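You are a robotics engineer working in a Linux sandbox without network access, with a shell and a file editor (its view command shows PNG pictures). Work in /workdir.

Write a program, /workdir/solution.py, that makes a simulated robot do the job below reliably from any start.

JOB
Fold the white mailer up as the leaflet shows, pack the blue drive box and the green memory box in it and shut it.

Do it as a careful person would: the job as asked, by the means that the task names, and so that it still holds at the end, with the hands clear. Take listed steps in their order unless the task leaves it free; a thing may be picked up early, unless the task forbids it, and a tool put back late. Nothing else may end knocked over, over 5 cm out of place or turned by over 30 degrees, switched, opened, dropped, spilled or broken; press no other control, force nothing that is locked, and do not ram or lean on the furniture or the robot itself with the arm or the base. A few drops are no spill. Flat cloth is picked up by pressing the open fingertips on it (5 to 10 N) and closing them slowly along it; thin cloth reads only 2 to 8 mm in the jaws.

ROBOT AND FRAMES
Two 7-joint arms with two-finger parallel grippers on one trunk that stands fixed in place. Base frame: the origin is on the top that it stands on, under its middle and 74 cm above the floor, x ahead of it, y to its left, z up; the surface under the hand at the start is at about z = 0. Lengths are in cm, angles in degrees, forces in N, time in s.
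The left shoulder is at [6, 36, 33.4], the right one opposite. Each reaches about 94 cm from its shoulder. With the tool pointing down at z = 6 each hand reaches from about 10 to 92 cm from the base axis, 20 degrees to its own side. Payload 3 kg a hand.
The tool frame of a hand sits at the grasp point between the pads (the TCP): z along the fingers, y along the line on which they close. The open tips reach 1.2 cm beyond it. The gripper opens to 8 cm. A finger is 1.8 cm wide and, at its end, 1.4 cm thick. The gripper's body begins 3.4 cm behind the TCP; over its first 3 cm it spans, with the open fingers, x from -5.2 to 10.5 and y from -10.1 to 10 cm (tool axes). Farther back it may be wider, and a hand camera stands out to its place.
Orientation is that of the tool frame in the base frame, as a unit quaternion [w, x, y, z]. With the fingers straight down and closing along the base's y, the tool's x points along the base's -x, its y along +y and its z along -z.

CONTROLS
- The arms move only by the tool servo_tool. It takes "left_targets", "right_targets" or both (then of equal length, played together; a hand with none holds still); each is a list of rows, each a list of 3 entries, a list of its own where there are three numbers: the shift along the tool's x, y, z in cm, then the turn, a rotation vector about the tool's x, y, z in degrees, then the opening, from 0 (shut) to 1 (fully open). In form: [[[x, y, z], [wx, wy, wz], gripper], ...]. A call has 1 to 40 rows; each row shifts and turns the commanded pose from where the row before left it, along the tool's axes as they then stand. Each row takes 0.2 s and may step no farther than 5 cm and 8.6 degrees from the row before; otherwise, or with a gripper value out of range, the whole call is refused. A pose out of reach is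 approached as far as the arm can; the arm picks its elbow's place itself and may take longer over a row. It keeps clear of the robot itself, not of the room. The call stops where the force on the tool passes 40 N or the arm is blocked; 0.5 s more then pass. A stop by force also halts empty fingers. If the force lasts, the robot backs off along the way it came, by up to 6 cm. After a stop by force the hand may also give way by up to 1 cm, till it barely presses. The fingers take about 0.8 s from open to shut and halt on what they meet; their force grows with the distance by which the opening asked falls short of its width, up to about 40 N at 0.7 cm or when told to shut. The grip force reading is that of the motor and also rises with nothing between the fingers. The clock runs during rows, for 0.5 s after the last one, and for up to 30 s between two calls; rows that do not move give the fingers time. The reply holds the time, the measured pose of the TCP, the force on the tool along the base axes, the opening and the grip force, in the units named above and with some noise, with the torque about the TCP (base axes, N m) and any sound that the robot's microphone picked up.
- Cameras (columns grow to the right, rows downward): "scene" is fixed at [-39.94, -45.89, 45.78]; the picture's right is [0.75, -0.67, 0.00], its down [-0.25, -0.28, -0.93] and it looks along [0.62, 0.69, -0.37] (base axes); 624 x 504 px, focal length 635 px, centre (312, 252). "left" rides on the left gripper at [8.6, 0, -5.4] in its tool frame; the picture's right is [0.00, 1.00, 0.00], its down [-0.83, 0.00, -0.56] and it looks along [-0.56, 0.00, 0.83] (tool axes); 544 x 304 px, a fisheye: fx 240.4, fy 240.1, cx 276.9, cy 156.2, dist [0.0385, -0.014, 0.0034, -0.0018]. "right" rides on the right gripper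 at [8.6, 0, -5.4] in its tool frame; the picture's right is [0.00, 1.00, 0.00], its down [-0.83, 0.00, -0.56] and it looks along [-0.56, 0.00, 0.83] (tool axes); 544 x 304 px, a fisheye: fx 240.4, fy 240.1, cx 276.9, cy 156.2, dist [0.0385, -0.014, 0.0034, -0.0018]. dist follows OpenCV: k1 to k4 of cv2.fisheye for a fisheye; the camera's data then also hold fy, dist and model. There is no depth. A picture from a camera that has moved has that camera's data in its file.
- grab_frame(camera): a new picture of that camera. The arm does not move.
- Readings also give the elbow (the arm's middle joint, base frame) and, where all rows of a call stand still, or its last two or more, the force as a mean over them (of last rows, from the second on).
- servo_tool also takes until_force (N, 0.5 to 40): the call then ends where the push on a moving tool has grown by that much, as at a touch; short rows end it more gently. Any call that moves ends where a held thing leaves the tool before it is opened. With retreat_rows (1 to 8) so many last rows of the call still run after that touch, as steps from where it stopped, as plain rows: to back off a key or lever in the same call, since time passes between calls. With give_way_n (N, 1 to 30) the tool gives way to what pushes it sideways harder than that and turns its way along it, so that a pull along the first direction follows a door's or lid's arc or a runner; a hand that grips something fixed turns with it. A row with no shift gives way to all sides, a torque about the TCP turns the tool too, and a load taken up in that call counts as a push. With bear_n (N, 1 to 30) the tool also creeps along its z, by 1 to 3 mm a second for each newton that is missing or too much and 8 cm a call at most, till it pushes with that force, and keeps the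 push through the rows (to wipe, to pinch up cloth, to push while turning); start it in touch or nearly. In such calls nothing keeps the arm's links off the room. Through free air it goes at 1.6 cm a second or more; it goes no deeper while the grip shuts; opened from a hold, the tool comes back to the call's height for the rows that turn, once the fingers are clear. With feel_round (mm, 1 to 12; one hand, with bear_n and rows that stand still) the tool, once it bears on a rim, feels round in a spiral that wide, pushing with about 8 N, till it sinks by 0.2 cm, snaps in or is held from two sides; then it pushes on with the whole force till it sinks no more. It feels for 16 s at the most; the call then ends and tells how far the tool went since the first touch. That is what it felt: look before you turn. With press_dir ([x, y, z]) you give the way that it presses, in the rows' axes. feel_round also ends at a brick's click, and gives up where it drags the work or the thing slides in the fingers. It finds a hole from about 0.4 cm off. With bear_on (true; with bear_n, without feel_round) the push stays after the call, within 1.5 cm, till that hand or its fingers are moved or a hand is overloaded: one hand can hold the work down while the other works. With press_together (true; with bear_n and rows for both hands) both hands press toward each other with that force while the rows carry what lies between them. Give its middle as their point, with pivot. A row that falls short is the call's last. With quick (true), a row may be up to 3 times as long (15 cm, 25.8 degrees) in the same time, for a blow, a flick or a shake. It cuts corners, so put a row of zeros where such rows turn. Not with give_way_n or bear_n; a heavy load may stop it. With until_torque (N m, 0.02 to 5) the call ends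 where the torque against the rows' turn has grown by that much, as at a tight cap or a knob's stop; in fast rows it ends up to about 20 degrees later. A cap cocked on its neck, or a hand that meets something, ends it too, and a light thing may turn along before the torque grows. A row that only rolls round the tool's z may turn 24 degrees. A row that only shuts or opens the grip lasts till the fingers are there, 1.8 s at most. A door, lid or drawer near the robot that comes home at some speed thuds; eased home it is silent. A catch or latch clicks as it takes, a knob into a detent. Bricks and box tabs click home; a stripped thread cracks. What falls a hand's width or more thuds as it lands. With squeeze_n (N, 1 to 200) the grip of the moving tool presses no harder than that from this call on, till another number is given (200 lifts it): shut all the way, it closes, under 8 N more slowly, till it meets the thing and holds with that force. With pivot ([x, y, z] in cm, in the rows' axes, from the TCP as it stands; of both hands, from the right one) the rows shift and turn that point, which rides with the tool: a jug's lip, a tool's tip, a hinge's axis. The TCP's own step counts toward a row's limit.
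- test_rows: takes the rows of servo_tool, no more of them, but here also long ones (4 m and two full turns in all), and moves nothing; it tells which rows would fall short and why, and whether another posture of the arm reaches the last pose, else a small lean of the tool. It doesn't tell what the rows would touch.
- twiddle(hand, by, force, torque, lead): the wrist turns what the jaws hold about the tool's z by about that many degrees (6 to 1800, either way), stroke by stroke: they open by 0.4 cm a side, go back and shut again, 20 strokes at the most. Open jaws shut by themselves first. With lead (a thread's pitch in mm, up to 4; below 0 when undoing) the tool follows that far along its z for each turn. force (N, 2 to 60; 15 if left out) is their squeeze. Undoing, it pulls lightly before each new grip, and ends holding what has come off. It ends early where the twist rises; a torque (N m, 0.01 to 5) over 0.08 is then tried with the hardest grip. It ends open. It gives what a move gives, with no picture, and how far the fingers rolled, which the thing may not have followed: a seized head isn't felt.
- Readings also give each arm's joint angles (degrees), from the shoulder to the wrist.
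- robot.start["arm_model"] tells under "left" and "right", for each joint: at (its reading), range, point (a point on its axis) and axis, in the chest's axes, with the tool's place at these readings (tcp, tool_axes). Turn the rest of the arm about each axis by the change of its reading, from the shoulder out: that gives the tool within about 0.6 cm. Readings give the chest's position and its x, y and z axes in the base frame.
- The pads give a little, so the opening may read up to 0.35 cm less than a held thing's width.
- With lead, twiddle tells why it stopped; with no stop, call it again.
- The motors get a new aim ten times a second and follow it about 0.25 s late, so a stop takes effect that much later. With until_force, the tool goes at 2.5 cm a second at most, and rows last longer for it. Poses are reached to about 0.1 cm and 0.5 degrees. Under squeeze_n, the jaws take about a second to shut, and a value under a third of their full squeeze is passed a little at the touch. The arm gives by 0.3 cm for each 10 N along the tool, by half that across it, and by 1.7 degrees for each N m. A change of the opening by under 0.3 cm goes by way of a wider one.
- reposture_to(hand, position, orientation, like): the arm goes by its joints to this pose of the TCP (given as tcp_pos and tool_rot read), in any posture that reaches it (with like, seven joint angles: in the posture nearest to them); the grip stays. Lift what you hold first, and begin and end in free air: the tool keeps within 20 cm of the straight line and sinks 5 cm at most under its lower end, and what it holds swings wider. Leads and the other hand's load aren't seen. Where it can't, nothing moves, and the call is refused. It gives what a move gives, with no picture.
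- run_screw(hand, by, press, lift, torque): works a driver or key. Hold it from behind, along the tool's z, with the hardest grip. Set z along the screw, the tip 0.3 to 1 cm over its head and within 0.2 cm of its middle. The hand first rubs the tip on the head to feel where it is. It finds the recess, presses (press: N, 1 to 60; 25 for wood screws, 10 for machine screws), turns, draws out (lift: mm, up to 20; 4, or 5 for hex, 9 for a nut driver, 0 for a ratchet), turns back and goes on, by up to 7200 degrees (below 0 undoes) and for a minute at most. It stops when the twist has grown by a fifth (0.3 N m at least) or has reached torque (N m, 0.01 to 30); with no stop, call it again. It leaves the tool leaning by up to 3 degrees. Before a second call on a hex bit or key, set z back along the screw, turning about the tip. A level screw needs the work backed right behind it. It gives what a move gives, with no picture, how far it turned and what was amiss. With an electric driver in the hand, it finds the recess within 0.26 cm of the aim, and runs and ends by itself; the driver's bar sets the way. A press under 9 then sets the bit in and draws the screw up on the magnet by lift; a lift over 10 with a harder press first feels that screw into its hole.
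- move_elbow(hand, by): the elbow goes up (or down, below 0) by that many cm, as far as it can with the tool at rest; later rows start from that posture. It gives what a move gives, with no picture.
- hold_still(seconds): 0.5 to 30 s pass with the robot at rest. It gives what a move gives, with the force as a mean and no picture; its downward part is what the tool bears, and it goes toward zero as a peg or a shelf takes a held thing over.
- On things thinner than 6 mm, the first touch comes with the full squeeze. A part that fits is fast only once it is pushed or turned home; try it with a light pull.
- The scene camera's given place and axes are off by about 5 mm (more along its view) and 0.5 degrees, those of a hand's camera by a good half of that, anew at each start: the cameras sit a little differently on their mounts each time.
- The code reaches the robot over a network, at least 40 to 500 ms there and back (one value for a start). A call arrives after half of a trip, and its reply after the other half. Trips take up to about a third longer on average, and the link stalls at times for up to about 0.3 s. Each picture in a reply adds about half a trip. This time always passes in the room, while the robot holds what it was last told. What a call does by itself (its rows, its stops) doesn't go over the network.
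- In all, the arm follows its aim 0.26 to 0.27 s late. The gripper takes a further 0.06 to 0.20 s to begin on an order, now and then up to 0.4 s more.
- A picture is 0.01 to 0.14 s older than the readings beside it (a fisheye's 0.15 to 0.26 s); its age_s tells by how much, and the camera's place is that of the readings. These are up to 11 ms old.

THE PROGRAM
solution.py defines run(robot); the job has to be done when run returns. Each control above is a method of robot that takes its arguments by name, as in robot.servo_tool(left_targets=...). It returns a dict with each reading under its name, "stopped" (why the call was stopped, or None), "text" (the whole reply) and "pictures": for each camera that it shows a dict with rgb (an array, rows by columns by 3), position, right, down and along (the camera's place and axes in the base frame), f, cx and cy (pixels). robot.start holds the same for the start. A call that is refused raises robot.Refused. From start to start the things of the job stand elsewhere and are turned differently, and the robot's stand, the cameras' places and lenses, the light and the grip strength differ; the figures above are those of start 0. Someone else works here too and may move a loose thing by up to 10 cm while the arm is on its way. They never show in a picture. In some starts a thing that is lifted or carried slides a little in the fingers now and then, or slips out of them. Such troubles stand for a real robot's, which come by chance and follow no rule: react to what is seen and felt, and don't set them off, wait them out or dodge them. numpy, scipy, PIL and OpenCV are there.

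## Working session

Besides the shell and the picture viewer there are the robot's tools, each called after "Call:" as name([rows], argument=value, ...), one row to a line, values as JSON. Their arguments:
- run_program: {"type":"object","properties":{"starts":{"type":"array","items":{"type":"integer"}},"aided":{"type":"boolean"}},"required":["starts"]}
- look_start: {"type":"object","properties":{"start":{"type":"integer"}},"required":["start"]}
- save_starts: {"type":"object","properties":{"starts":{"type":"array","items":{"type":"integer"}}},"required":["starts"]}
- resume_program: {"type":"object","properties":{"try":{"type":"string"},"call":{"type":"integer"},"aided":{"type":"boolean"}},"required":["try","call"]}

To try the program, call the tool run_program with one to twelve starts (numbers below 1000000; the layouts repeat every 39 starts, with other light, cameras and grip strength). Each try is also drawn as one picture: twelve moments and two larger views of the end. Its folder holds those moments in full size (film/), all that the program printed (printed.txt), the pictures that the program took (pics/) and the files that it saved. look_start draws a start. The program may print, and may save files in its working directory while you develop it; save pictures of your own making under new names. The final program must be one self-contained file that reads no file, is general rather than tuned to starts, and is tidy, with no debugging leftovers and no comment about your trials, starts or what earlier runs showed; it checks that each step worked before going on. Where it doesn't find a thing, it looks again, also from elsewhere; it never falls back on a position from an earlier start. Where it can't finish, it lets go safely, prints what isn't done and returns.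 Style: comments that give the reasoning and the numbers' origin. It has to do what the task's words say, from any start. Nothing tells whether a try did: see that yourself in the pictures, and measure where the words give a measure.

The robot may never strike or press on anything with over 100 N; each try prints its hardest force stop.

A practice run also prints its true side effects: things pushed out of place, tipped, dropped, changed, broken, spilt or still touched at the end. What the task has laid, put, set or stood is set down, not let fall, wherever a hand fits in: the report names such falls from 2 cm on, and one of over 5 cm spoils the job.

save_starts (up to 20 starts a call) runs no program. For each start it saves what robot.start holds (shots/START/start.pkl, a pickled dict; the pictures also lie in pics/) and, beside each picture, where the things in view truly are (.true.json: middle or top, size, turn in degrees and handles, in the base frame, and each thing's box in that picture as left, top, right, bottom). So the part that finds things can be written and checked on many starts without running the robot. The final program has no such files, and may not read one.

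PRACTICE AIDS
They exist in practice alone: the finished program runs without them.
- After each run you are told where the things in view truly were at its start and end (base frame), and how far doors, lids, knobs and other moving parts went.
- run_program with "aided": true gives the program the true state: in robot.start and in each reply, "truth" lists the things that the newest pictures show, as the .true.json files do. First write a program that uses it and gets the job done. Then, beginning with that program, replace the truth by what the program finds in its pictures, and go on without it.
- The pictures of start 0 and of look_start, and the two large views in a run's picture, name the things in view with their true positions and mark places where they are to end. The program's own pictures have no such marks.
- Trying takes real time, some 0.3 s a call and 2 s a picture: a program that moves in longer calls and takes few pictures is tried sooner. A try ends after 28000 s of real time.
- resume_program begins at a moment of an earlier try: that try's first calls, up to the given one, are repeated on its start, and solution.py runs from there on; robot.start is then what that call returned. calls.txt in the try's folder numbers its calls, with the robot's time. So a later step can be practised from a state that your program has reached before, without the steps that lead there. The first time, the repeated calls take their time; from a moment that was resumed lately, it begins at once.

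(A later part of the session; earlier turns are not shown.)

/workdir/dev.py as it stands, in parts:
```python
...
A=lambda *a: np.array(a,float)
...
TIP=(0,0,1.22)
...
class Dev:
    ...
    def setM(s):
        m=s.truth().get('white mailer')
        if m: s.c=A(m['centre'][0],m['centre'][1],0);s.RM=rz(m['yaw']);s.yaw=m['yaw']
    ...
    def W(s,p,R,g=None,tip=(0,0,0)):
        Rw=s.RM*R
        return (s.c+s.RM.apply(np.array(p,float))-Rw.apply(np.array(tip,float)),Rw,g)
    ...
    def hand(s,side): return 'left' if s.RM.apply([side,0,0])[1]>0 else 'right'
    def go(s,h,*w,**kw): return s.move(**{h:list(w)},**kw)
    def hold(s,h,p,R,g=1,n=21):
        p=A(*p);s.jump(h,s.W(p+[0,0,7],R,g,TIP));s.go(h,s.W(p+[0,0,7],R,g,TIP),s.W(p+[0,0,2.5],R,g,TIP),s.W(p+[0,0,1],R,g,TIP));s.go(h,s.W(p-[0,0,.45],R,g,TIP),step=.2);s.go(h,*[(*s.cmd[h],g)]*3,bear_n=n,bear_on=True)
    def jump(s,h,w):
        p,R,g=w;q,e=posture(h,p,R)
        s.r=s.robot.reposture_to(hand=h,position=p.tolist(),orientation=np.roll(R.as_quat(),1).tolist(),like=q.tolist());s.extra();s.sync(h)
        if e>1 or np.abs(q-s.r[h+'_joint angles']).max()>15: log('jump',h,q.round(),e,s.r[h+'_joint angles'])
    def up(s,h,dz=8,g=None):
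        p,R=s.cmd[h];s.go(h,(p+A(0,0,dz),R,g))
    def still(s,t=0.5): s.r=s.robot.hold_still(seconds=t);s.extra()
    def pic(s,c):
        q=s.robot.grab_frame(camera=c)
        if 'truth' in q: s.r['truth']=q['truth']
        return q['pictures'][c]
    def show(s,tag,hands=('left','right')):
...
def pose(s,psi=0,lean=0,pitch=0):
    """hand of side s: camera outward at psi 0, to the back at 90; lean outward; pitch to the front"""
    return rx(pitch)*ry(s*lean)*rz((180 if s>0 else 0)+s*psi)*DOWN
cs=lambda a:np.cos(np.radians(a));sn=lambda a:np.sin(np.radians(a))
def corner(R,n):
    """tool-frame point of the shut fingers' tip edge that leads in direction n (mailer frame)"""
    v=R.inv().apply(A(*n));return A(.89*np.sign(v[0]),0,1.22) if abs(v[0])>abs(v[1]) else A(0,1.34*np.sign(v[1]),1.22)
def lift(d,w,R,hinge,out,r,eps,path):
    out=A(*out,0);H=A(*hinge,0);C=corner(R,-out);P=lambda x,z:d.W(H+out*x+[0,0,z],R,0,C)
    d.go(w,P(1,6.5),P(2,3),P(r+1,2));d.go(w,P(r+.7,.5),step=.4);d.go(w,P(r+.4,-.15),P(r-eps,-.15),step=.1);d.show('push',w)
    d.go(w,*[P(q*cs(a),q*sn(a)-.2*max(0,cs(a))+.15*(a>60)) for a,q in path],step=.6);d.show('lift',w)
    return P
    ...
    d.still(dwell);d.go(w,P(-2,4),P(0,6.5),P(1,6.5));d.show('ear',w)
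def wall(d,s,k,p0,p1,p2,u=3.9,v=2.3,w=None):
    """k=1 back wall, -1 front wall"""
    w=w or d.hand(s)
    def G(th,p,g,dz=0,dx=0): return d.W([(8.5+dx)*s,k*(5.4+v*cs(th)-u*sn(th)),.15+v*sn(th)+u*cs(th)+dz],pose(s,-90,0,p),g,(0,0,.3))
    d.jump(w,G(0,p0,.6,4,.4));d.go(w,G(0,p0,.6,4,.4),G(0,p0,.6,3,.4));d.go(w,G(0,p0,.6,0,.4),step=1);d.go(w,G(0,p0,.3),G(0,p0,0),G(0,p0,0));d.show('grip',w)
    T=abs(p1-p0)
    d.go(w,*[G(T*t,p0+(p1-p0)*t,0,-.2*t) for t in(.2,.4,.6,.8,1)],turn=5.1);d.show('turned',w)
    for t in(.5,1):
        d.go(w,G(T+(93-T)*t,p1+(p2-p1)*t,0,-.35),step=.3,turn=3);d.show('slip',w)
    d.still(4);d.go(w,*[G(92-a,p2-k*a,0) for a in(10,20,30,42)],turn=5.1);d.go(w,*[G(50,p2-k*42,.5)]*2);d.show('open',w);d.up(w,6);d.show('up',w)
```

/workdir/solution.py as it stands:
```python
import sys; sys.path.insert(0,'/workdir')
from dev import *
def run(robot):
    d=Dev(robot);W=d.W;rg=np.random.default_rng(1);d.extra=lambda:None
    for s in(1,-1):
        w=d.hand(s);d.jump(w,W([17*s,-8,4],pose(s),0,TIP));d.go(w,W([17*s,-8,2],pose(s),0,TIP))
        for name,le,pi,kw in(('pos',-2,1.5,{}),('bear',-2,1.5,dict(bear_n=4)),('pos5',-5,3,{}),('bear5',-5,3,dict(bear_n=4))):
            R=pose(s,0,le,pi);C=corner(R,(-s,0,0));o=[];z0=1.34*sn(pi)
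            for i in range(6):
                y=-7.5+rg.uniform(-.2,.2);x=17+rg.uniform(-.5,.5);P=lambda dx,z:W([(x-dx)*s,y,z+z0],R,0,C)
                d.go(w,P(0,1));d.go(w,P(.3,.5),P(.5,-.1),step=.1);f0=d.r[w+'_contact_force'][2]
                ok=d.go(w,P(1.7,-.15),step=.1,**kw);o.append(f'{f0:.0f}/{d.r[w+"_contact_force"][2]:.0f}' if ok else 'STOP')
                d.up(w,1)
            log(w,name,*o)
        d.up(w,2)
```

```bash
cd /workdir && cat runs/046_start10/solution.py && cat model.py && cat last.sh && cat cam.py
```

```text
import sys; sys.path.insert(0,'/workdir')
from dev import *
def run(robot):
    d=Dev(robot);W=d.W
    d.jump('right',W([-14,-6,8],pose(-1),0,TIP))
    def free(s): h=d.hand(-s);d.up(h,8);d.go(h,W([-14*s,-6,8],pose(-s),0,TIP));d.pic('scene');d.setM()
    for s in(-1,1):
        ear(d,s,7.9,7.9,4 if s<0 else 1);free(s)
    wall(d,1,1,-30,33,33)
    d.pic('scene');d.setM();d.go('left',W([14,-6,8],pose(1),0,TIP))
    for s in(-1,1):
        ear(d,s,-7.9,-4.5,4 if s<0 else 1)
        if s==1:
            w=d.hand(1);d.go(w,W([10,-1,7],pose(1),0,TIP),W([15,-1,7],pose(1),0,TIP))
            P=lift(d,w,pose(1,0,-2,1.5),(8.83,-1),(1,0),12.1,.33,[(a,11.7) for a in(8,16,24,32,40,48,56,64)]);d.still(3)
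            d.go(w,P(9,9),P(13,7));d.show('strip',w);d.go(w,P(12,10),W([10,-8,11],pose(1),0,TIP))
        free(s)
    d.go('left',W([18,-10,12],pose(1),0,TIP))
    wall(d,-1,-1,38,-12,0)
    d.pic('scene');d.show('end')
"""My own kinematic model for viewing logged states and checking clearances."""
import os; os.environ.setdefault('MUJOCO_GL','disable')
import numpy as np, mujoco, pickle
from scipy.spatial.transform import Rotation as Rot
def mir(P): return [(-x,y) for x,y in P]
def fl(P): return [(x,-y) for x,y in P]
def rect(a,b,c,d): return [(a,c),(b,c),(b,d),(a,d)]
EAR=[(8.5,5.65),(13.35,5.65),(13.35,9.35),(10.9,10.85),(8.5,10.95)]
WING=[(7.7,11.45),(9,11.8),(10.3,12.7),(12.55,15.8),(12.55,19.1),(7.7,20.8)]
PAN={'base':(None,None,None,rect(-8.83,8.83,-5.4,5.4)),
 'F':('base',(0,-5.4),(-1,0,0),rect(-8.5,8.5,-11.22,-5.4)),
 'B':('base',(0,5.4),(1,0,0),rect(-8.5,8.5,5.4,11.3)),
 'lid':('B',(0,11.3),(1,0,0),rect(-7.7,7.7,11.3,21.75)),
 'tuck':('lid',(0,21.75),(1,0,0),[(-7.15,21.75),(7.15,21.75),(7.15,25.3),(5.5,26.95),(-5.5,26.95),(-7.15,25.3)])}
for s,k in((1,'r'),(-1,'l')):
    m=(lambda P:P) if s>0 else mir;ax=(0,-s,0)
    PAN[k+'fe']=('F',(8.5*s,0),ax,m(fl(EAR)));PAN[k+'be']=('B',(8.5*s,0),ax,m(EAR));PAN[k+'w']=('lid',(7.7*s,0),ax,m(WING))
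    PAN[k+'o']=('base',(8.83*s,0),ax,m(rect(8.83,14.73,-5.45,5.45)));PAN[k+'t']=(k+'o',(14.73*s,0),ax,m(rect(14.73,15.4,-5.05,5.05)))
    PAN[k+'i']=(k+'t',(15.4*s,0),ax,m([(15.4,-5.05),(21,-4.75),(21,4.75),(15.4,5.05)]))
def panels(ang,c=(0,0,0),R=Rot.identity()):
    T={}
    for n,(par,pv,ax,P) in PAN.items():
        if par is None: T[n]=(np.array(c,float),R);continue
        p,Q=T[par];r=Rot.from_rotvec(np.array(ax)*ang.get(n,0),degrees=True);pv=np.array([*pv,.15])
        T[n]=(p+Q.apply(pv-r.apply(pv)),Q*r)
    return T
AM=pickle.load(open('/workdir/shots/0/start.pkl','rb'))['arm_model']
def fk(h,q):
    m=AM[h];R=np.eye(3);t=np.array([0,0,33.4]);P=[];X=[]
    for i in range(7):
        p=np.array(m['point'][i]);a=np.array(m['axis'][i]);P.append(R@p+t);X.append(R@a)
        r=Rot.from_rotvec(a*(q[i]-m['at'][i]),degrees=True).as_matrix();t=t+R@(p-r@p);R=R@r
    return R@np.array(m['tcp'])+t,Rot.from_matrix(R@np.array(m['tool_axes']).T),np.array(P),np.array(X)
def ik(h,p,R,q,it=30):
    q=np.array(q,float);lim=np.array(AM[h]['range'])
    for _ in range(it):
        t,Q,P,X=fk(h,q);e=np.r_[(p-t)/20,(R*Q.inv()).as_rotvec()]
        if np.abs(e).max()<1e-3: break
        J=np.vstack([np.cross(X,t-P).T/20,X.T]);w=np.ones(7)
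        for k in range(3):
            dq=w*(J.T@np.linalg.solve((J*w)@J.T+1e-3*np.eye(6),e));dq=np.degrees(dq)*min(1,.4/np.abs(dq).max())
            bad=(q+dq<lim[:,0])|(q+dq>lim[:,1])
            if not bad.any(): break
            w[bad]=1e-4
        q=np.clip(q+dq,lim[:,0],lim[:,1])
    return q,np.abs(e).max()
_rg=np.random.default_rng(0)
def _mesh(n,V): return f'<mesh name="{n}" vertex="{" ".join(f"{x+_rg.uniform(-.008,.008):.4f}" for v in V for x in v)}"/>'
def build():
    A=[];B=[]
    for i,(n,v) in enumerate(PAN.items()):
        A.append(_mesh(n,[(x,y,z) for x,y in v[3] for z in(0,.3)]))
        col={'e':'1 .7 .4','w':'.6 1 .6','o':'.7 .8 1','i':'.5 .6 1','t':'.3 .3 1','k':'1 1 .5'}.get(n[-1],'1 1 1') if n!='base' else '.8 .8 .8'
        B.append(f'<body name="{n}" mocap="true"><geom name="{n}" type="mesh" mesh="{n}" rgba="{col} 1"/></body>')
    A.append(_mesh('body',[(sx*x,sy*y,z) for sx in(-1,1) for sy in(-1,1) for x,y,z in((1.7,9.3,-3.4),(1.95,10.1,-4.8),(2.6,10.3,-10),(3.2,4,-10))]))
    A.append(_mesh('diag',[(sx*x,y,z) for sx in(-1,1) for x,y,z in((.9,.4,-.5),(.9,1.34,-.5),(1.05,2.4,-2.1),(1.05,1.1,-2.1),(1.07,2.42,-3.6),(1.07,1.1,-3.6))]))
    for h in 'lr':
        B.append(f'''<body name="{h}H" mocap="true"><geom name="{h}_body" type="mesh" mesh="body" rgba=".9 .75 .75 1"/>
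        <geom name="{h}_black" type="box" size="1.6 1.6 1.6" pos="-3.6 0 -6" rgba=".2 .2 .2 1"/>
        <geom name="{h}_cam" type="box" size="1.35 1.5 1.3" pos="9.1 0 -6.4" euler="0 -34 0" rgba=".2 .2 .2 1"/>
        <geom name="{h}_stalk" type="capsule" size=".6" fromto="9 0 -6.5 3 0 -9.5" rgba=".2 .2 .2 1"/>
        <geom name="{h}_wrist" type="cylinder" size="4.6" fromto="0 0 -10 0 0 -28.5" rgba=".9 .9 .9 .6"/></body>''')
        for k in '01':
            B.append(f'<body name="{h}F{k}" mocap="true"><geom name="{h}_tip{k}" type="box" size=".89 .67 .9" pos="0 .67 .3" rgba=".7 .1 .1 1"/><geom name="{h}_fin{k}" type="mesh" mesh="diag" rgba=".6 .6 .6 1"/></body>')
        for k,(r,l) in enumerate(((6.5,32.7),(5.5,39.3),(5,8.8),(7,8),(6.5,33.4))):
            B.append(f'<body name="{h}L{k}" mocap="true"><geom name="{h}_link{k}" type="capsule" size="{r}" fromto="0 0 0 0 0 {l}" rgba=".9 .9 .9 .25"/></body>')
    B.append('<geom name="post0" type="cylinder" size="5.2 4" pos="0 0 4.5" rgba=".3 .3 .4 .6"/><geom name="post1" type="cylinder" size="2 40" pos="0 0 42" rgba=".3 .3 .4 .4"/>')
    B.append('<geom name="table" type="box" size="100 100 1" pos="0 0 -1" rgba=".3 .4 .55 1"/>')
    A.append(_mesh('leaf',[(sx*21,y,z) for sx in(-1,1) for y,z in((-9.65,0),(9.65,0),(4,26.5),(9.65,26.5))]))
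    B.append('<body name="leaf" mocap="true" pos="-90 0 0"><geom name="leaf" type="mesh" mesh="leaf" rgba="1 1 .8 .3"/></body>')
    return mujoco.MjModel.from_xml_string(f'<mujoco><visual><global offwidth="1000" offheight="800" fovy="25"/><headlight ambient=".35 .35 .35" diffuse=".45 .45 .45" specular="0 0 0"/><quality shadowsize="0" offsamples="2"/></visual><asset>{"".join(A)}</asset><worldbody><light directional="true" dir=".3 .5 -1" diffuse=".3 .3 .3" castshadow="false"/>{"".join(B)}</worldbody></mujoco>')
m=build();d=mujoco.MjData(m)
def put(n,p,R):
    i=m.body(n).mocapid[0];d.mocap_pos[i]=p;d.mocap_quat[i]=np.roll(R.as_quat(),1)
def setstate(S):
    for n,(p,R) in panels(S['ang'],S['c'],S['R']).items(): put(n,p,R)
    for h in('left','right'):
        p,R,w,q=S[h];put(h[0]+'H',p,R)
        put(h[0]+'F0',p+R.apply([0,w/2,0]),R);put(h[0]+'F1',p-R.apply([0,w/2,0]),R*Rot.from_euler('z',np.pi))
        if q is None:
            for k in range(5): put(f'{h[0]}L{k}',[0,500*(1 if h=='left' else -1),100],Rot.identity())
            continue
        _,_,P,X=fk(h,q)
        for k,(a,b) in enumerate(((P[1],P[3]),(P[3],P[4]),(P[4],P[4]+(p-R.apply([0,0,20.7])-P[4])),(P[4]-X[5]*4,P[4]+X[5]*4),(P[0]*[1,1,0],P[0]))):
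            put(f'{h[0]}L{k}',a,Rot.align_vectors([b-a],[[0,0,1]])[0])
    if S.get('leaf') is not None: put('leaf',[*S['leaf'][:2],0],Rot.from_euler('z',S['leaf'][2],degrees=True))
    mujoco.mj_kinematics(m,d);mujoco.mj_camlight(m,d)
def dist(As,Bs,mx=30):
    best=(mx,'','')
    for a in As:
        for b in Bs:
            x=mujoco.mj_geomDistance(m,d,m.geom(a).id,m.geom(b).id,mx,None)
            if x<best[0]: best=(round(x,2),a,b)
    return best
GE={h:[m.geom(i).name for i in range(m.ngeom) if m.geom(i).name.startswith(h[0]+'_')] for h in('left','right')}

def cast(m,d,look,az,el,span,size,scale=1):
    """near-orthographic ray-cast view, span = width of the view"""
    a,e=np.radians([az,el]);f=np.array([np.cos(a)*np.cos(e),np.sin(a)*np.cos(e),-np.sin(e)]);r=np.array([np.sin(a),-np.cos(a),0]);dn=np.cross(f,r)
    W,H=size;D=200*scale;u,v=np.meshgrid((np.arange(W)-W/2)/W*span,(np.arange(H)-H/2)/W*span)
    V=(f*D+u[...,None]*r+v[...,None]*dn).reshape(-1,3);V/=np.linalg.norm(V,axis=1)[:,None]
    m.geom_group[:]=(m.geom_rgba[:,3]<.99);out=None
    for g in(0,1):
        gid=np.zeros(W*H,np.int32);ds=np.zeros(W*H);N=np.zeros(W*H*3);grp=np.zeros(6,np.uint8);grp[g]=1
        mujoco.mj_multiRay(m,d,look-f*D,V.ravel(),grp,1,-1,gid,ds,N,W*H,1e4)
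        N=N.reshape(-1,3);L=-f*.6-dn*.6+r*.45
        col=m.geom_rgba[gid,:3]*(.45+.55*np.clip(N@L,0,1))[:,None]
        if g==0:
            col[gid<0]=.1;out=col;d0=np.where(gid<0,1e9,ds);G=gid.reshape(H,W)
            edge=np.zeros((H,W),bool);edge[1:]|=G[1:]!=G[:-1];edge[:,1:]|=G[:,1:]!=G[:,:-1];out[edge.ravel()]*=.6
        else:
            al=(m.geom_rgba[gid,3]*((gid>=0)&(ds<d0)))[:,None];out=out*(1-al)+col*al
    return (out.reshape(H,W,3)[:,:,::-1]*255).astype(np.uint8)
def render(S,az,el,span=45,look=(0,2,5),size=(400,300),yaw=None,c=None):
    """az in the mailer frame: 90 looks from the front, 180 from the right"""
    setstate(S);mujoco.mj_comPos(m,d);yaw=S['R'].as_euler('zyx',degrees=True)[0] if yaw is None else yaw
    return cast(m,d,np.array(S['c'] if c is None else c)+Rot.from_euler('z',yaw,degrees=True).apply(look),az+yaw,el,span,size)
d=$(ls -d /workdir/runs/* | tail -${1:-1}); for x in $d; do echo $x; sed 's/  */ /g;s/\[ /[/g;s/ \]/]/g;s/out of reach, approached as far as the arm can/OOR/;s/(1 is at the shoulder)//' $x/log.txt; done
import numpy as np, cv2, json
def load(path):
    p=json.load(open(path.replace('.png','.json')))
    p={k:(np.array(v) if isinstance(v,list) else v) for k,v in p.items()}
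    p['rgb']=cv2.imread(path)[:,:,::-1].copy();return p
def project(p,X):
    d=np.asarray(X,float)-p['position']
    x,y,z=d@p['right'],d@p['down'],d@p['along']
    if 'dist' in p:
        r=np.hypot(x,y)+1e-9;t=np.arctan2(r,z);k=p['dist']
        td=t*(1+k[0]*t**2+k[1]*t**4+k[2]*t**6+k[3]*t**8)
        td=np.where(t>1.4,9,td)
        return np.stack([p['cx']+p['f']*td*x/r,p['cy']+p['fy']*td*y/r],-1)
    return np.stack([p['cx']+p['f']*x/z,p['cy']+p['f']*y/z],-1)
def ortho(p,c,yaw,xr,yr,s,z=0.3):
    xs=np.arange(xr[0],xr[1],1/s);ys=np.arange(yr[1],yr[0],-1/s)
    X,Y=np.meshgrid(xs,ys);a=np.radians(yaw)
    P=np.stack([c[0]+X*np.cos(a)-Y*np.sin(a),c[1]+X*np.sin(a)+Y*np.cos(a),X*0+z],-1)
    uv=project(p,P).astype(np.float32)
    return cv2.remap(p['rgb'],uv[...,0],uv[...,1],cv2.INTER_CUBIC)
```

```bash
cd /workdir && ls runs && cat runs/046_start10/log.txt | sed 's/  */ /g' | cut -c1-220 && ls runs/046_start10 && cat view.py && cat plan.py && cat mont.py
```

```text
003_start1
004_start1
005_start1
006_start1
007_start1
008_start10
009_start10
010_start10
011_start10
012_start10
013_start10
014_start10
015_start10
016_start10
017_start10
018_start10
019_start10
020_start10
021_start10
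022_start10
023_start10
024_start10
025_start10
026_start10
027_start10
028_start10
029_start10
030_start10
031_start10
032_start10
033_start10
034_start10
035_start10
036_start10
037_start10
038_start10
039_start10
040_start10
041_start10
042_start10
043_start10
044_start10
045_start10
046_start10
047_start10
jump right [ 52. -1. -0. 170. -1. 13. -40.] 0.05541294241414363 [34.0, -0.8, 18.2, 170.7, 0.9, 12.3, -40.7]
8 push r:[-14.4 8. 1.3] F[-14.8 -1.1 7. ] w0.0 |M[0. 0. 0.2] 0 0 
 >> stopped in row 10 (right hand): the force on the tool passed its limit at 42 N (the readings are from after the stop); the commanded pose is now the measured one
9 lift r:[-12.3 8.1 4.6] F[ 1.3 -0.3 -0.2] w0.0 |M[ 0.9 -0.1 0.2] -1 0 lbe=16
11 ear r:[-10.5 7.9 7.8] F[-0.2 0.4 -0.2] w0.0 |M[ 0.9 -0.1 0.2] -1 0 lbe=16
21 push l:[14.3 7.8 1.3] F[14.3 1. 13.4] w0.0 |M[0. 0. 0.2] 0 0 lbe=16
22 lift l:[6.3 7.7 3.5] F[ 1.4 -0.2 0.3] w0.0 |M[-0.2 0. 0.2] 0 0 lbe=16 rbe=146
24 ear l:[10.5 7.9 7.8] F[0.4 1.2 0.5] w0.0 |M[-0.2 0. 0.2] 0 0 lbe=16 rbe=79
30 grip l:[8.5 7.8 4.3] F[-0.7 0.3 0.3] w0.27 |M[0. 0. 0.2] 0 0 rbe=90
31 turned l:[8.6 2.7 4.2] F[0.6 1.7 8.8] w0.27 |M[ 0.1 -0.2 0.2] 0 0 B=63 rbe=90
32 slip l:[8.6 2. 3.5] F[ 1.2 4.6 17.2] w0.27 |M[ 0.1 -0.2 0.2] 0 0 B=74 rbe=90
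33 slip l:[8.6 1.3 2.5] F[ 2.1 5.7 14.5] w0.25 |M[ 0.1 -0.2 0.2] 0 0 B=87 rbe=90
36 open l:[8.5 4.1 4.7] F[ 0.9 -0.2 -0.6] w3.96 |M[ 0.1 -0. 0.2] 0 0 B=44 rbe=79
37 up l:[ 8.4 3.9 10.8] F[-0.1 -0.5 0.9] w3.96 |M[ 0.1 -0. 0.2] 0 0 B=44 lbe=16 rbe=79
46 push r:[-14.3 -8.1 1.3] F[-16.1 -1. 8. ] w0.0 |M[-0. -0.1 0.2] 0 0 B=44 lbe=16 rbe=79
47 lift r:[-6. -8.1 3.7] F[-1.2 -0.6 0. ] w0.0 |M[ 0.1 -0.2 0.2] 0 0 B=43 lbe=16 lfe=147 rbe=79
49 ear r:[-10.5 -7.9 7.6] F[-0.3 -0.9 -0.1] w0.0 |M[ 0.1 -0.2 0.2] 0 0 B=43 lbe=16 lfe=85 rbe=79
 >> stopped in row 13 (left hand): the force on the tool passed its limit at 40 N (the readings are from after the stop); the commanded pose is now the measured one
59 push l:[14.5 -8.1 1.3] F[ 0.7 -0. -0.3] w0.0 |M[0. 0. 0.2] 0 0 B=43 lbe=16 lfe=85 rbe=79
60 lift l:[ 6.2 -8. 3.5] F[-0.2 0.1 -0.7] w0.0 |M[-0.2 0. 0.2] 0 0 B=42 lbe=16 lfe=85 rbe=79
62 ear l:[10.3 -7.9 8. ] F[1. 0.2 0.8] w0.0 |M[-0.2 0. 0.2] 0 0 B=42 lbe=16 lfe=85 rbe=79
66 push l:[21.6 -1. 1.3] F[ 5.9 -0.3 4.6] w0.0 |M[-0.7 0. 0.2] 0 0 B=42 lbe=16 lfe=85 rbe=79
67 lift l:[14.8 -1. 11.8] F[ 0.1 -0.8 -0.9] w0.0 |M[-1. 0. 0.2] 0 0 B=42 lbe=16 lfe=85 rbe=79
69 strip l:[22.6 -0.9 8. ] F[-0.3 0.3 -0.4] w0.0 |M[-1. 0. 0.2] 0 0 B=42 lbe=16 lfe=85 rbe=79
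77 grip r:[-8.6 -7.8 4.4] F[-0.1 0.2 0. ] w0.28 |M[-0.2 -0.1 0.2] 0 0 B=42 lbe=16 lfe=90 rbe=79
78 turned r:[-8.4 -3.8 4.7] F[-2.1 -2.5 8.4] w0.23 |M[0. 0. 0.2] 0 0 B=42 F=48 lbe=16 lfe=90
79 slip r:[-8.3 -2.8 4.5] F[-1.9 -5.5 24. ] w0.25 |M[0.2 0.7 0.2] 0 0 B=42 F=52 lbe=16 lfe=90
80 slip r:[-8.3 -1.3 3. ] F[-0.4 3.4 23.1] w0.25 |M[0.2 0.7 0.2] 0 0 B=42 F=76 lbe=16 lfe=90
83 open r:[-8.5 -4.1 4.6] F[-0.7 0. -0.1] w3.98 |M[-0.1 0.7 0.2] 0 0 B=41 F=35 lbe=16 lfe=85
84 up r:[-8.5 -3.9 10.2] F[ 0.7 0.2 -0.3] w3.98 |M[-0.1 0.7 0.2] 0 0 B=41 F=35 lbe=16 lfe=85
84 end l:[ 17.9 -10.3 13.5] F[ 0.2 -0.2 0.7] w0.0 r:[-8.5 -3.9 10.2] F[ 0.7 0.2 -0.3] w3.98 |M[-0.1 0.7 0.2] 0 0 B=41 F=35 lbe=16 lfe=85
calls.txt
film
film.png
log.txt
pics
printed.txt
solution.py
states.pkl
"""view.py idx,idx,.. az,el;az,el [span] [rundir]"""
import sys,glob,pickle,cv2
from model import *
from mont import mont
SH={'back wall':'B','front wall':'F','left back ear':'lbe','left front ear':'lfe','right back ear':'rbe','right front ear':'rfe','left inner wall':'li','right inner wall':'ri','left outer wall':'lo','right outer wall':'ro','left wall top':'lt','right wall top':'rt','lid':'lid','tuck flap':'tuck','left lid wing':'lw','right lid wing':'rw'}
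def states(run=None):
    run=run or sorted(glob.glob('/workdir/runs/*'))[-1];f=open(run+'/states.pkl','rb');out=[];ang={};M=None;leaf=None
    while True:
        try: r=pickle.load(f)
        except EOFError: return out
        T={t['name']:t for t in r.get('truth',[])};M=T.get('white mailer',M)
        if 'mailer leaflet' in T: t=T['mailer leaflet'];leaf=(*t['centre'][:2],t['yaw'])
        ang={**ang,**{SH[n[13:]]:t['now'] for n,t in T.items() if 'now' in t}}
        S=dict(ang=ang,c=np.array(M['centre'])-[0,0,.2],R=Rot.from_euler('z',M['yaw'],degrees=True),leaf=leaf,r=r)
        for h in('left','right'): S[h]=(np.array(r[h+'_tcp_pos']),Rot.from_quat(np.roll(r[h+'_tool_rot'],-1)),r[h+'_grip_width'],r[h+'_joint angles'])
        out.append(S)
if __name__=='__main__':
    SS=states(sys.argv[4] if len(sys.argv)>4 else None);idx=eval('['+sys.argv[1]+']');V=[eval(v) for v in sys.argv[2].split(';')];span=float(sys.argv[3]) if len(sys.argv)>3 else 45
    mont([render(SS[i],*v,span,size=(360,260)) for v in V for i in idx],min(len(idx),4),'/tmp/m.png',labels=[str(i) for v in V for i in idx])
import json,glob,sys,pickle,cv2,numpy as np
from model import PAN
from mont import mont
def things(s):
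    th={}
    for f in glob.glob(f'shots/{s}/pics/*.true.json'):
        for t in json.load(open(f))['things']: th[t['name']]=t
    return th
S=2.4
def px(P): P=np.array(P,float).reshape(-1,2);return np.c_[(65-P[:,1])*S,(72-P[:,0])*S].round().astype(np.int32)
def tf(P,c,yaw): a=np.radians(yaw);return np.array(P)@np.array([[np.cos(a),np.sin(a)],[-np.sin(a),np.cos(a)]])+c[:2]
def draw(s,extra=None):
    im=np.full((int(92*S),int(130*S),3),70,np.uint8);th=things(s)
    for x in range(0,71,10): cv2.polylines(im,[px([(x,-65),(x,65)])],0,(90,90,90))
    for n,t in th.items():
        if 'size' not in t or 'inside' in n: continue
        c=np.array(t['centre'])
        if n=='white mailer':
            for k,v in PAN.items(): cv2.fillPoly(im,[px(tf(v[3],c,t['yaw']))],(170,170,170) if k=='base' else (230,230,230))
        else:
            a,b=t['size'][0]/2,t['size'][1]/2;col=(255,80,0) if 'blue' in n else (0,200,0) if 'green' in n else (0,200,220) if 'leaf' in n else (0,0,220)
            cv2.fillPoly(im,[px(tf([(-a,-b),(a,-b),(a,b),(-a,b)],c,t['yaw']))],col)
    for c,r in(((0,0),5),((6,36),9),((6,-36),9)): cv2.circle(im,tuple(map(int,px(c)[0])),int(r*S),(0,0,0),1)
    cv2.rectangle(im,(0,0),im.shape[1::-1],(0,0,0),2)
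    return im
if __name__=='__main__':
    ss=list(map(int,sys.argv[1:]));mont([draw(s) for s in ss],4 if len(ss)<=16 else 5,'/tmp/m.png',labels=list(map(str,ss)))
import sys,cv2,numpy as np
def mont(files,cols,out,w=None,labels=None):
    ims=[cv2.imread(f) if isinstance(f,str) else f for f in files]
    if w: ims=[cv2.resize(i,(w,int(i.shape[0]*w/i.shape[1])),interpolation=cv2.INTER_AREA if w<i.shape[1] else cv2.INTER_CUBIC) for i in ims]
    H=max(i.shape[0] for i in ims);W=max(i.shape[1] for i in ims)
    rows=(len(ims)+cols-1)//cols
    M=np.zeros((rows*H,cols*W,3),np.uint8)
    for k,i in enumerate(ims):
        i=i.copy()
        l=labels[k] if labels else (files[k][-24:] if isinstance(files[k],str) else str(k))
        cv2.putText(i,l,(3,14),0,0.45,(0,255,255),1)
        M[k//cols*H:k//cols*H+i.shape[0],k%cols*W:k%cols*W+i.shape[1]]=i
    cv2.imwrite(out,M)
if __name__=='__main__':
    mont(sys.argv[4:],int(sys.argv[2]),sys.argv[1],int(sys.argv[3]) or None)
```

View /workdir/start0/pics/000_scene.png

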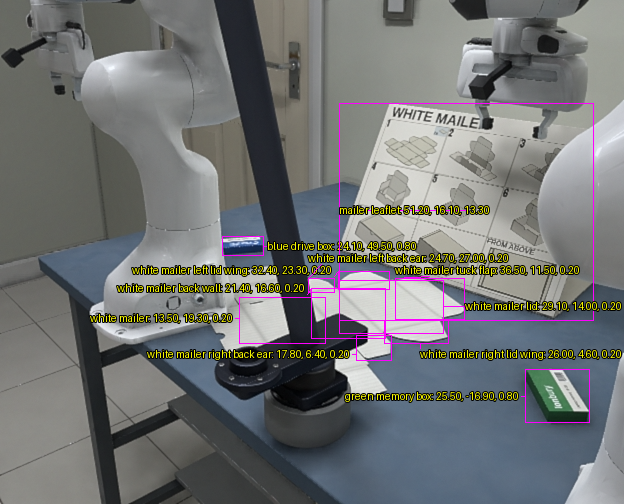

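```bash
cd /workdir && python - <<'E'
s=open('dev.py').read()
i=s.index('def lift(');j=s.index('def wall(')
s=s[:i]+'''def lift(d,w,R,hinge,out,r,eps,path,hold=None):
    out=A(*out,0);H=A(*hinge,0);C=corner(R,-out);P=lambda x,z:d.W(H+out*x+[0,0,z+.07],R,0,C)
    for t in range(3):
        ok=d.go(w,P(r+1,2.2))
        ok=ok and d.go(w,P(r+.7,.5),step=.4) and d.go(w,P(r+.4,-.15),P(r-eps,-.15),step=.1);d.show('push',w)
        ok=ok and d.go(w,*[P(q*cs(a),q*sn(a)-.2*max(0,cs(a))+.15*(a>60)) for a,q in path],step=.6);d.show('lift',w)
        if ok: return P
        d.go(w,P(r+1.5,6));hold(True)
    raise SystemError('lift')
def holder(d,h,p,R,g=1):
    def f(again=False):
        if again: d.up(h,3);d.pic('scene');d.setM()
        d.hold(h,p,R,g)
    f();return f
def ear(d,s,y,hy,dwell=4,top=145):
    w=d.hand(s);h=d.hand(-s);R=pose(s,0,-5,3)
    f=holder(d,h,(-5*s,hy,.3),pose(-s,0,12,1))
    d.jump(w,d.W([10.5*s,y,6.5],R,0,TIP));d.go(w,d.W([11*s,y,3],R,0,TIP))
    P=lift(d,w,R,(8.5*s,y),(s,0),4.85,.33,[(15,4.55),(30,4.55),(45,4.55),(60,4.45),(75,4.15),(90,3.9),(110,3.8),(130,3.8),(top,3.8)],f)
    d.still(dwell);d.go(w,P(-2,4),P(0,6.5),P(1,6.5));d.show('ear',w)
'''+s[j:]
open('dev.py','w').write(s)
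E
cat > solution.py <<'E'
import sys; sys.path.insert(0,'/workdir')
from dev import *
def run(robot):
    d=Dev(robot);W=d.W
    d.jump('right',W([-14,-6,8],pose(-1),0,TIP))
    def free(s): h=d.hand(-s);d.up(h,8);d.go(h,W([-14*s,-6,8],pose(-s),0,TIP));d.pic('scene');d.setM()
    for s in(-1,1):
        ear(d,s,7.9,7.9,4,140);free(s)
    wall(d,1,1,-30,33,33)
    d.pic('scene');d.setM();d.go('left',W([14,-6,8],pose(1),0,TIP))
    for s in(-1,1):
        ear(d,s,-7.9,-4.5,4,140)
        if s==1:
            w=d.hand(1);d.go(w,W([10,-1,7],pose(1),0,TIP),W([15,-1,7],pose(1),0,TIP))
            P=lift(d,w,pose(1,0,-5,3),(8.83,-1),(1,0),12.1,.33,[(a,11.7) for a in(8,16,24,32,40,48,56,64)]);d.still(3);d.pic(w);d.show('top',w)
            d.go(w,P(9,9),P(13,7));d.show('strip',w);d.go(w,P(12,10),W([10,-8,11],pose(1),0,TIP))
        free(s)
    d.go('left',W([18,-10,12],pose(1),0,TIP))
    wall(d,-1,-1,45,-12,-12)
    d.pic('scene');d.pic('left');d.pic('right');d.show('end')
E
```

```text
(no output)
```

Call:
resume_program(try="013_start10", call=15, aided=true)

```text
start 10: the program crashed; ended at 59 s after 19 calls; force stops 1, the hardest at 44 N; side effects: mailer is still touched; mailer lid is still touched; picture: runs/048_start10/film.png
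truly, at the start (base frame, cm): white mailer middle [21.1, -2.2, 0.2], turned 90.0 degrees; blue drive box middle [30.6, -29.8, 0.8], turned -65.0 degrees; white mailer inside top [20.7, -2.2, 0.3], turned 90.0 degrees; green memory box middle [29.6, 29.7, 0.8], turned 146.0 degrees
truly, at the end (base frame, cm): white mailer middle [32.5, -0.6, 0.2], turned 92.0 degrees; blue drive box middle [30.6, -29.8, 0.8], turned -65.0 degrees; white mailer inside top [32.1, -0.6, 0.3], turned 92.0 degrees; green memory box middle [29.6, 29.7, 0.8], turned 146.0 degrees; white mailer back wall middle [24.1, -0.9, 0.2], turned to 0.0 degrees (shut 90.0, open 0.0); white mailer right back ear middle [23.9, 9.9, 0.2], turned to 0.3 degrees (shut 90.0, open 0.0); white mailer left back ear middle [24.7, -11.5, 1.3], turned to 29.3 degrees (shut 90.0, open 0.0); white mailer right lid wing middle [15.5, 8.6, 0.2], turned to 0.2 degrees (shut 90.0, open 0.0); white mailer left wall top middle [33.1, -15.7, 0.2], turned to -0.0 degrees (shut 90.0, open 0.0); white mailer lid middle [16.0, -1.3, 0.2], turned to 0.0 degrees (shut 90.0, open 0.0); white mailer right outer wall middle [32.0, 11.2, 0.2], turned to 0.2 degrees (shut 90.0, open 0.0); white mailer left inner wall middle [33.2, -18.9, 0.2], turned to -0.0 degrees (shut 90.0, open 0.0); white mailer left outer wall middle [33.0, -12.4, 0.2], turned to 0.1 degrees (shut 90.0, open 0.0); white mailer left lid wing middle [16.3, -11.1, 0.2], turned to 0.2 degrees (shut 90.0, open 0.0); white mailer right wall top middle [31.9, 14.4, 0.2], turned to 0.0 degrees (shut 90.0, open 0.0); white mailer right inner wall middle [31.8, 17.7, 0.2], turned to 0.0 degrees (shut 90.0, open 0.0)
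truly, parts that move: white mailer right outer wall turns from 90 (shut) to 0 (open) degrees: 0 at the start, 0 to 0.2 on the way, 0.2 at the end; white mailer right wall top turns from 90 (shut) to 0 (open) degrees: 0 at the start, 0 to 0 on the way, 0 at the end; white mailer right back ear turns from 90 (shut) to 0 (open) degrees: 0 at the start, 0 to 0.3 on the way, 0.3 at the end; white mailer right inner wall turns from 90 (shut) to 0 (open) degrees: 0 at the start, 0 to 0 on the way, 0 at the end; white mailer left inner wall turns from 90 (shut) to 0 (open) degrees: -0 at the start, -0 to -0 on the way, -0 at the end; white mailer right front ear turns from 90 (shut) to 0 (open) degrees: 0 at the start, 0 to 0 on the way, 0 at the end; white mailer back wall turns from 90 (shut) to 0 (open) degrees: 0 at the start, 0 to 0 on the way, 0 at the end; white mailer left wall top turns from 90 (shut) to 0 (open) degrees: -0 at the start, -0 to -0 on the way, -0 at the end
Traceback (most recent call last):
  File "solution.py", line 8, in run
    ear(d,s,7.9,7.9,4,140);free(s)
    ~~~^^^^^^^^^^^^^^^^^^^
  File "/workdir/dev.py", line 123, in ear
    P=lift(d,w,R,(8.5*s,y),(s,0),4.85,.33,[(15,4.55),(30,4.55),(45,4.55),(60,4.45),(75,4.15),(90,3.9),(110,3.8),(130,3.8),(top,3.8)],f)
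  File "/workdir/dev.py", line 108, in lift
    ok=d.go(w,P(r+1,2.2))
  File "/workdir/dev.py", line 73, in go
    def go(s,h,*w,**kw): return s.move(**{h:list(w)},**kw)
                                ~~~~~~^^^^^^^^^^^^^^^^^^^^
  File "/workdir/dev.py", line 61, in move
    if 'out of reach' in s.r['text'] and max(np.linalg.norm(s.meas(h)[0]-s.cmd[h][0]) for h in w)>1.5: s.show('FAIL');raise SystemError('reach')
                                                                                                                      ^^^^^^^^^^^^^^^^^^^^^^^^^^
SystemError: reach
```

```bash
cd /workdir && sh last.sh
```

```text
/workdir/runs/048_start10
jump right [52. -0. -0. 168. -3. 18. -37.] 0.047945263963891094 [34.4, -0.5, 17.5, 168.6, -2.6, 17.5, -37.7]
9 push r:[-14.2 7.8 1.4] F[-16.1 -2.7 7.6] w0.01 |M[0. 0. 0.2] 0 0 
 >> stopped in row 14 (right hand): the force on the tool passed its limit at 44 N (the readings are from after the stop); the commanded pose is now the measured one
10 lift r:[-11.5 8. 5.7] F[-0.4 -0.5 0.8] w0.01 |M[0.5 -0. 0.2] 0 0 lbe=29
 >> right hand OOR: row 1 (row 1: joint 4 at its end ; short by 2.7 cm and 0.0 degrees)
17 FAIL l:[5.3 7.9 1.6] F[1.2 1.9 21.7] w7.95 r:[-15.8 7.9 6.3] F[0.6 -0.6 -0.1] w0.01 |M[0. 0. 0.2] 0 0 lbe=29
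```

```bash
cd /workdir && python - <<'E'
s=open('dev.py').read()
i=s.index('def ear(');j=s.index('def wall(')
s=s[:i]+'''def ear(d,s,y,hy,dwell=4,top=145):
    w=d.hand(s);h=d.hand(-s);R=pose(s,0,-5,6 if y>0 else 3);R2=pose(s,0,-5,10 if y>0 else 3)
    f=holder(d,h,(-5*s,hy,.3),pose(-s,0,12,1))
    d.jump(w,d.W([10.5*s,y,6.5],R,0,TIP));d.go(w,d.W([11*s,y,3],R,0,TIP))
    P=lift(d,w,R,(8.5*s,y),(s,0),4.85,.33,[(15,4.55),(30,4.6),(45,4.65),(58,4.7)],f)
    Q=lambda x,z,l=-5:d.W([s*(8.5+x),y,z],pose(s,0,l,10 if y>0 else 3),0,corner(R2,(-s,0,0)))
    d.go(w,Q(3.4,4.6),Q(5,3.2),Q(5.3,1.6),step=1);d.show('rel',w)
    d.go(w,Q(5.2,.8),Q(3.8,.9),Q(2,2),Q(0,3.6,-2),*[Q(3.8*cs(a),3.8*sn(a)+.2,0) for a in(110,130,top)],step=.8);d.show('fold',w)
    d.still(dwell);d.go(w,Q(-2,4,0),Q(0,6.5,0),Q(1,6.5));d.show('ear',w)
'''+s[j:]
open('dev.py','w').write(s)
E
```

```text
(no output)
```

Call:
resume_program(try="013_start10", call=15, aided=true)

```text
start 10: the program ran to its end; ended at 232 s after 106 calls; force stops 2, the hardest at 42 N; side effects: none; picture: runs/049_start10/film.png
truly, at the start (base frame, cm): white mailer middle [21.1, -2.2, 0.2], turned 90.0 degrees; blue drive box middle [30.6, -29.8, 0.8], turned -65.0 degrees; white mailer inside top [20.7, -2.2, 0.3], turned 90.0 degrees; green memory box middle [29.6, 29.7, 0.8], turned 146.0 degrees
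truly, at the end (base frame, cm): white mailer middle [33.1, -1.2, 0.2], turned 91.0 degrees; blue drive box middle [30.6, -29.8, 0.8], turned -65.0 degrees; white mailer inside top [32.7, -1.3, 0.3], turned 91.0 degrees; green memory box middle [29.6, 29.7, 0.8], turned 146.0 degrees; white mailer left front ear middle [39.1, -10.1, 3.8], turned to 78.6 degrees (shut 90.0, open 0.0); white mailer left outer wall middle [33.3, -13.0, 0.2], turned to 0.4 degrees (shut 90.0, open 0.0); white mailer front wall middle [40.6, -1.1, 2.1], turned to 42.7 degrees (shut 90.0, open 0.0); white mailer left wall top middle [33.4, -16.3, 0.2], turned to -0.0 degrees (shut 90.0, open 0.0); white mailer right inner wall middle [32.7, 16.1, 4.3], turned to 0.7 degrees (shut 90.0, open 0.0); white mailer right front ear middle [38.8, 7.8, 3.8], turned to 80.1 degrees (shut 90.0, open 0.0); white mailer right wall top middle [32.8, 13.3, 2.7], turned to 5.0 degrees (shut 90.0, open 0.0); white mailer left inner wall middle [33.4, -19.6, 0.2], turned to 0.0 degrees (shut 90.0, open 0.0); white mailer left back ear middle [25.1, -12.1, 1.1], turned to 24.7 degrees (shut 90.0, open 0.0); white mailer right outer wall middle [32.8, 10.3, 1.4], turned to 23.9 degrees (shut 90.0, open 0.0); white mailer back wall middle [24.7, -1.4, 0.2], turned to -0.0 degrees (shut 90.0, open 0.0); white mailer right back ear middle [24.7, 9.2, 1.3], turned to 28.3 degrees (shut 90.0, open 0.0)
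truly, parts that move: white mailer right outer wall turns from 90 (shut) to 0 (open) degrees: 0 at the start, -0.1 to 52.6 on the way, 23.9 at the end; white mailer right wall top turns from 90 (shut) to 0 (open) degrees: 0 at the start, 0 to 15.5 on the way, 5 at the end; white mailer right back ear turns from 90 (shut) to 0 (open) degrees: 0 at the start, 0 to 55.5 on the way, 28.3 at the end; white mailer right inner wall turns from 90 (shut) to 0 (open) degrees: 0 at the start, 0 to 9.9 on the way, 0.7 at the end; white mailer left inner wall turns from 90 (shut) to 0 (open) degrees: -0 at the start, -0 to -0 on the way, 0 at the end; white mailer right front ear turns from 90 (shut) to 0 (open) degrees: 0 at the start, 0 to 139.8 on the way, 80.1 at the end; white mailer back wall turns from 90 (shut) to 0 (open) degrees: 0 at the start, 0 to 0.3 on the way, -0 at the end; white mailer left wall top turns from 90 (shut) to 0 (open) degrees: -0 at the start, -0 to -0 on the way, -0 at the end
```

```bash
cd /workdir && sh last.sh
```

```text
/workdir/runs/049_start10
jump right [52. 0. 0. 167. 4. 21. -44.] 0.03955895729518488 [33.4, 0.1, 18.5, 167.0, 3.5, 20.6, -43.4]
9 push r:[-14.3 7.7 1.4] F[-20.8 -2.1 9.8] w0.0 |M[0. 0. 0.2] 0 0 
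10 lift r:[-12. 7.8 5.5] F[-10.9 3.1 15.2] w0.0 |M[0.1 0.1 0.2] 0 0 lbe=56
11 rel r:[-14.7 7.7 3.] F[-0.8 0.2 0.7] w0.0 |M[0.1 0.1 0.2] 0 0 lbe=24
 >> stopped in row 8 (right hand): the force on the tool passed its limit at 42 N (the readings are from after the stop); the commanded pose is now the measured one
12 fold r:[-12.7 7.8 3.2] F[-0.5 -0.4 -0.1] w0.0 |M[1.1 -0. 0.2] -1 0 lbe=26
14 ear r:[-10.1 7.7 7.7] F[0.2 -0. -0.7] w0.0 |M[3.3 -0.3 0.2] -2 0 lbe=25
25 push l:[14.2 7.7 1.4] F[20.4 -3.3 13.6] w0.0 |M[0. 0. 0.2] 0 0 lbe=25
26 lift l:[11.9 7.8 5.5] F[9.6 5. 12.1] w0.0 |M[-0.1 0.1 0.2] 1 0 lbe=25 rbe=56
27 rel l:[14.6 7.7 3.] F[-1.1 -0.3 -0.4] w0.0 |M[-0.1 0.1 0.2] 1 0 lbe=25 rbe=24
 >> stopped in row 6 (right hand): the force on the tool passed its limit at 40 N (the readings are from after the stop); the commanded pose is now the measured one
28 fold l:[13.4 7.7 2.5] F[0.1 0.3 -0.2] w0.0 |M[-0.4 0.1 0.2] 0 0 lbe=25 rbe=27
30 ear l:[10.4 7.5 7.9] F[0.8 0.4 -0.5] w0.0 |M[-3.5 -0.2 0.2] 1 0 lbe=25 rbe=28
36 grip l:[8.5 7.8 4.3] F[-0.3 -0.6 -0.1] w0.01 |M[0. 0. 0.2] 0 0 rbe=28
37 turned l:[8.4 2.8 4.] F[0.4 -0.4 0.4] w0.01 |M[0. 0. 0.2] 0 0 rbe=28
38 slip l:[8.6 1.9 3.1] F[0.3 -0.6 0.] w0.01 |M[0. 0. 0.2] 0 0 rbe=28
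39 slip l:[8.5 1.2 2.1] F[-0.4 -0.8 -0.2] w0.01 |M[0. 0. 0.2] 0 0 rbe=28
42 open l:[8.5 3.9 4.7] F[0.8 0.5 -0.5] w4.04 |M[0. 0. 0.2] 0 0 rbe=28
43 up l:[8.2 4.1 10.7] F[-0.7 -0.6 -0.6] w4.04 |M[0. 0. 0.2] 0 0 lbe=25 rbe=28
53 push r:[-14.2 -8.1 1.3] F[-9.8 -0.5 4.7] w0.0 |M[-0. -0.1 0.2] 0 0 lbe=25 rbe=28
54 lift r:[-12. -7.9 5.2] F[-1.8 0.1 0.4] w0.0 |M[-0. -0.1 0.2] 0 0 lbe=25 lfe=58 rbe=28
55 rel r:[-14.5 -8.1 2.8] F[0.1 -0.6 0.6] w0.0 |M[-0. -0.1 0.2] 0 0 lbe=25 lfe=26 rbe=28
56 fold r:[-6.5 -7.8 4.] F[-0.9 0.3 -0.1] w0.0 |M[0.3 -0.2 0.2] 0 0 lbe=25 lfe=137 rbe=28
58 ear r:[-10.3 -8. 7.9] F[0.2 -0.7 0.8] w0.0 |M[0.2 -0.2 0.2] 1 0 lbe=25 lfe=78 rbe=28
69 push l:[14.2 -8.1 1.3] F[8.5 -1.9 4.9] w0.0 |M[-0. -0.1 0.2] 0 0 F=-2 lbe=25 lfe=78 rbe=28
70 lift l:[11.9 -8. 5.2] F[0.7 -0.7 0.] w0.0 |M[-0.1 -0.1 0.2] 0 0 lbe=25 lfe=78 rbe=28 rfe=60
71 rel l:[14.7 -8. 2.9] F[0.6 0.6 -0.4] w0.0 |M[-0. -0.1 0.2] 0 0 F=-2 lbe=25 lfe=78 rbe=28 rfe=26
72 fold l:[6.3 -8. 3.9] F[1.1 0.7 0.5] w0.0 |M[-0.2 -0.2 0.2] 0 0 F=-2 lbe=25 lfe=78 rbe=28 rfe=140
74 ear l:[10.4 -8.2 7.9] F[-1.7 0.9 -0.4] w0.0 |M[-0.2 -0.3 0.2] 0 0 F=-2 lbe=25 lfe=78 rbe=28 rfe=80
78 push l:[21.7 -1. 1.4] F[8.7 -0.5 4.7] w0.0 |M[-0.2 -0.3 0.2] 0 0 F=-2 lbe=25 lfe=78 rbe=28 rfe=80
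79 lift l:[14.7 -0.8 12.1] F[1.1 0.3 0.6] w0.0 |M[-0.2 -0.3 0.2] -1 0 F=-2 lbe=25 lfe=78 rbe=28 rfe=80 ri=10 ro=52 rt=16
80 top l:[14.7 -0.8 12.1] F[0.4 -1.1 0.6] w0.0 |M[-0.2 -0.3 0.2] -1 0 F=-2 lbe=25 lfe=78 rbe=28 rfe=80 ri=9 ro=53 rt=15
81 strip l:[22.5 -1.3 8.7] F[0.1 -0.1 0.1] w0.0 |M[-0.1 -0.3 0.2] -1 0 F=-2 lbe=25 lfe=78 rbe=28 rfe=80 ro=24 rt=5
89 grip r:[-8.5 -8. 4.3] F[0.6 -0.4 -0.1] w0.24 |M[0. 0. 0.2] 0 0 lbe=25 lfe=90 rbe=28 rfe=80 ro=24 rt=5
90 turned r:[-8.5 -3.4 4.6] F[-1.5 -1. 6.5] w0.24 |M[0. 0. 0.2] 0 0 F=56 lbe=25 lfe=90 rfe=80 ro=24 rt=5
91 slip r:[-8.4 -2.6 4.2] F[-0.6 -4.3 19.7] w0.24 |M[0.1 0.2 0.2] 0 0 F=64 lbe=25 lfe=90 rfe=80 ro=24 rt=5
92 slip r:[-8.4 -1.4 2.9] F[-3.5 1.4 19.7] w0.24 |M[0.1 0.2 0.2] 0 0 F=82 lbe=25 lfe=90 rfe=80 ro=24 rt=5
95 open r:[-8.5 -4.1 4.7] F[0.5 -0.3 0.4] w3.94 |M[-0.1 0.2 0.2] 0 0 F=43 lbe=25 lfe=79 rfe=80 ro=24 rt=5
96 up r:[-8.5 -4. 10.8] F[-0.7 0.7 0.] w3.94 |M[-0.1 0.2 0.2] 0 0 F=43 lbe=25 lfe=79 rbe=28 rfe=80 ro=24 rt=5
96 end l:[17.9 -9.9 13.3] F[-0.8 0.2 0.7] w0.0 r:[-8.5 -4. 10.8] F[-0.7 0.7 0.] w3.94 |M[-0.1 0.2 0.2] 0 0 F=43 lbe=25 lfe=79 rbe=28 rfe=80 ro=24 rt=5
```

```bash
cd /workdir && python - <<'E'
s=open('dev.py').read()
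s=s.replace("Q(5.2,.8),Q(3.8,.9),Q(2,2),Q(0,3.6,-2),*","Q(5.1,.5,-2),Q(4.6,.5,-2),Q(4,1.5,-2),Q(3.3,2.3,-2),Q(2,3.1,-2),Q(0,3.7,-2),*")
open('dev.py','w').write(s)
E
```

```text
(no output)
```

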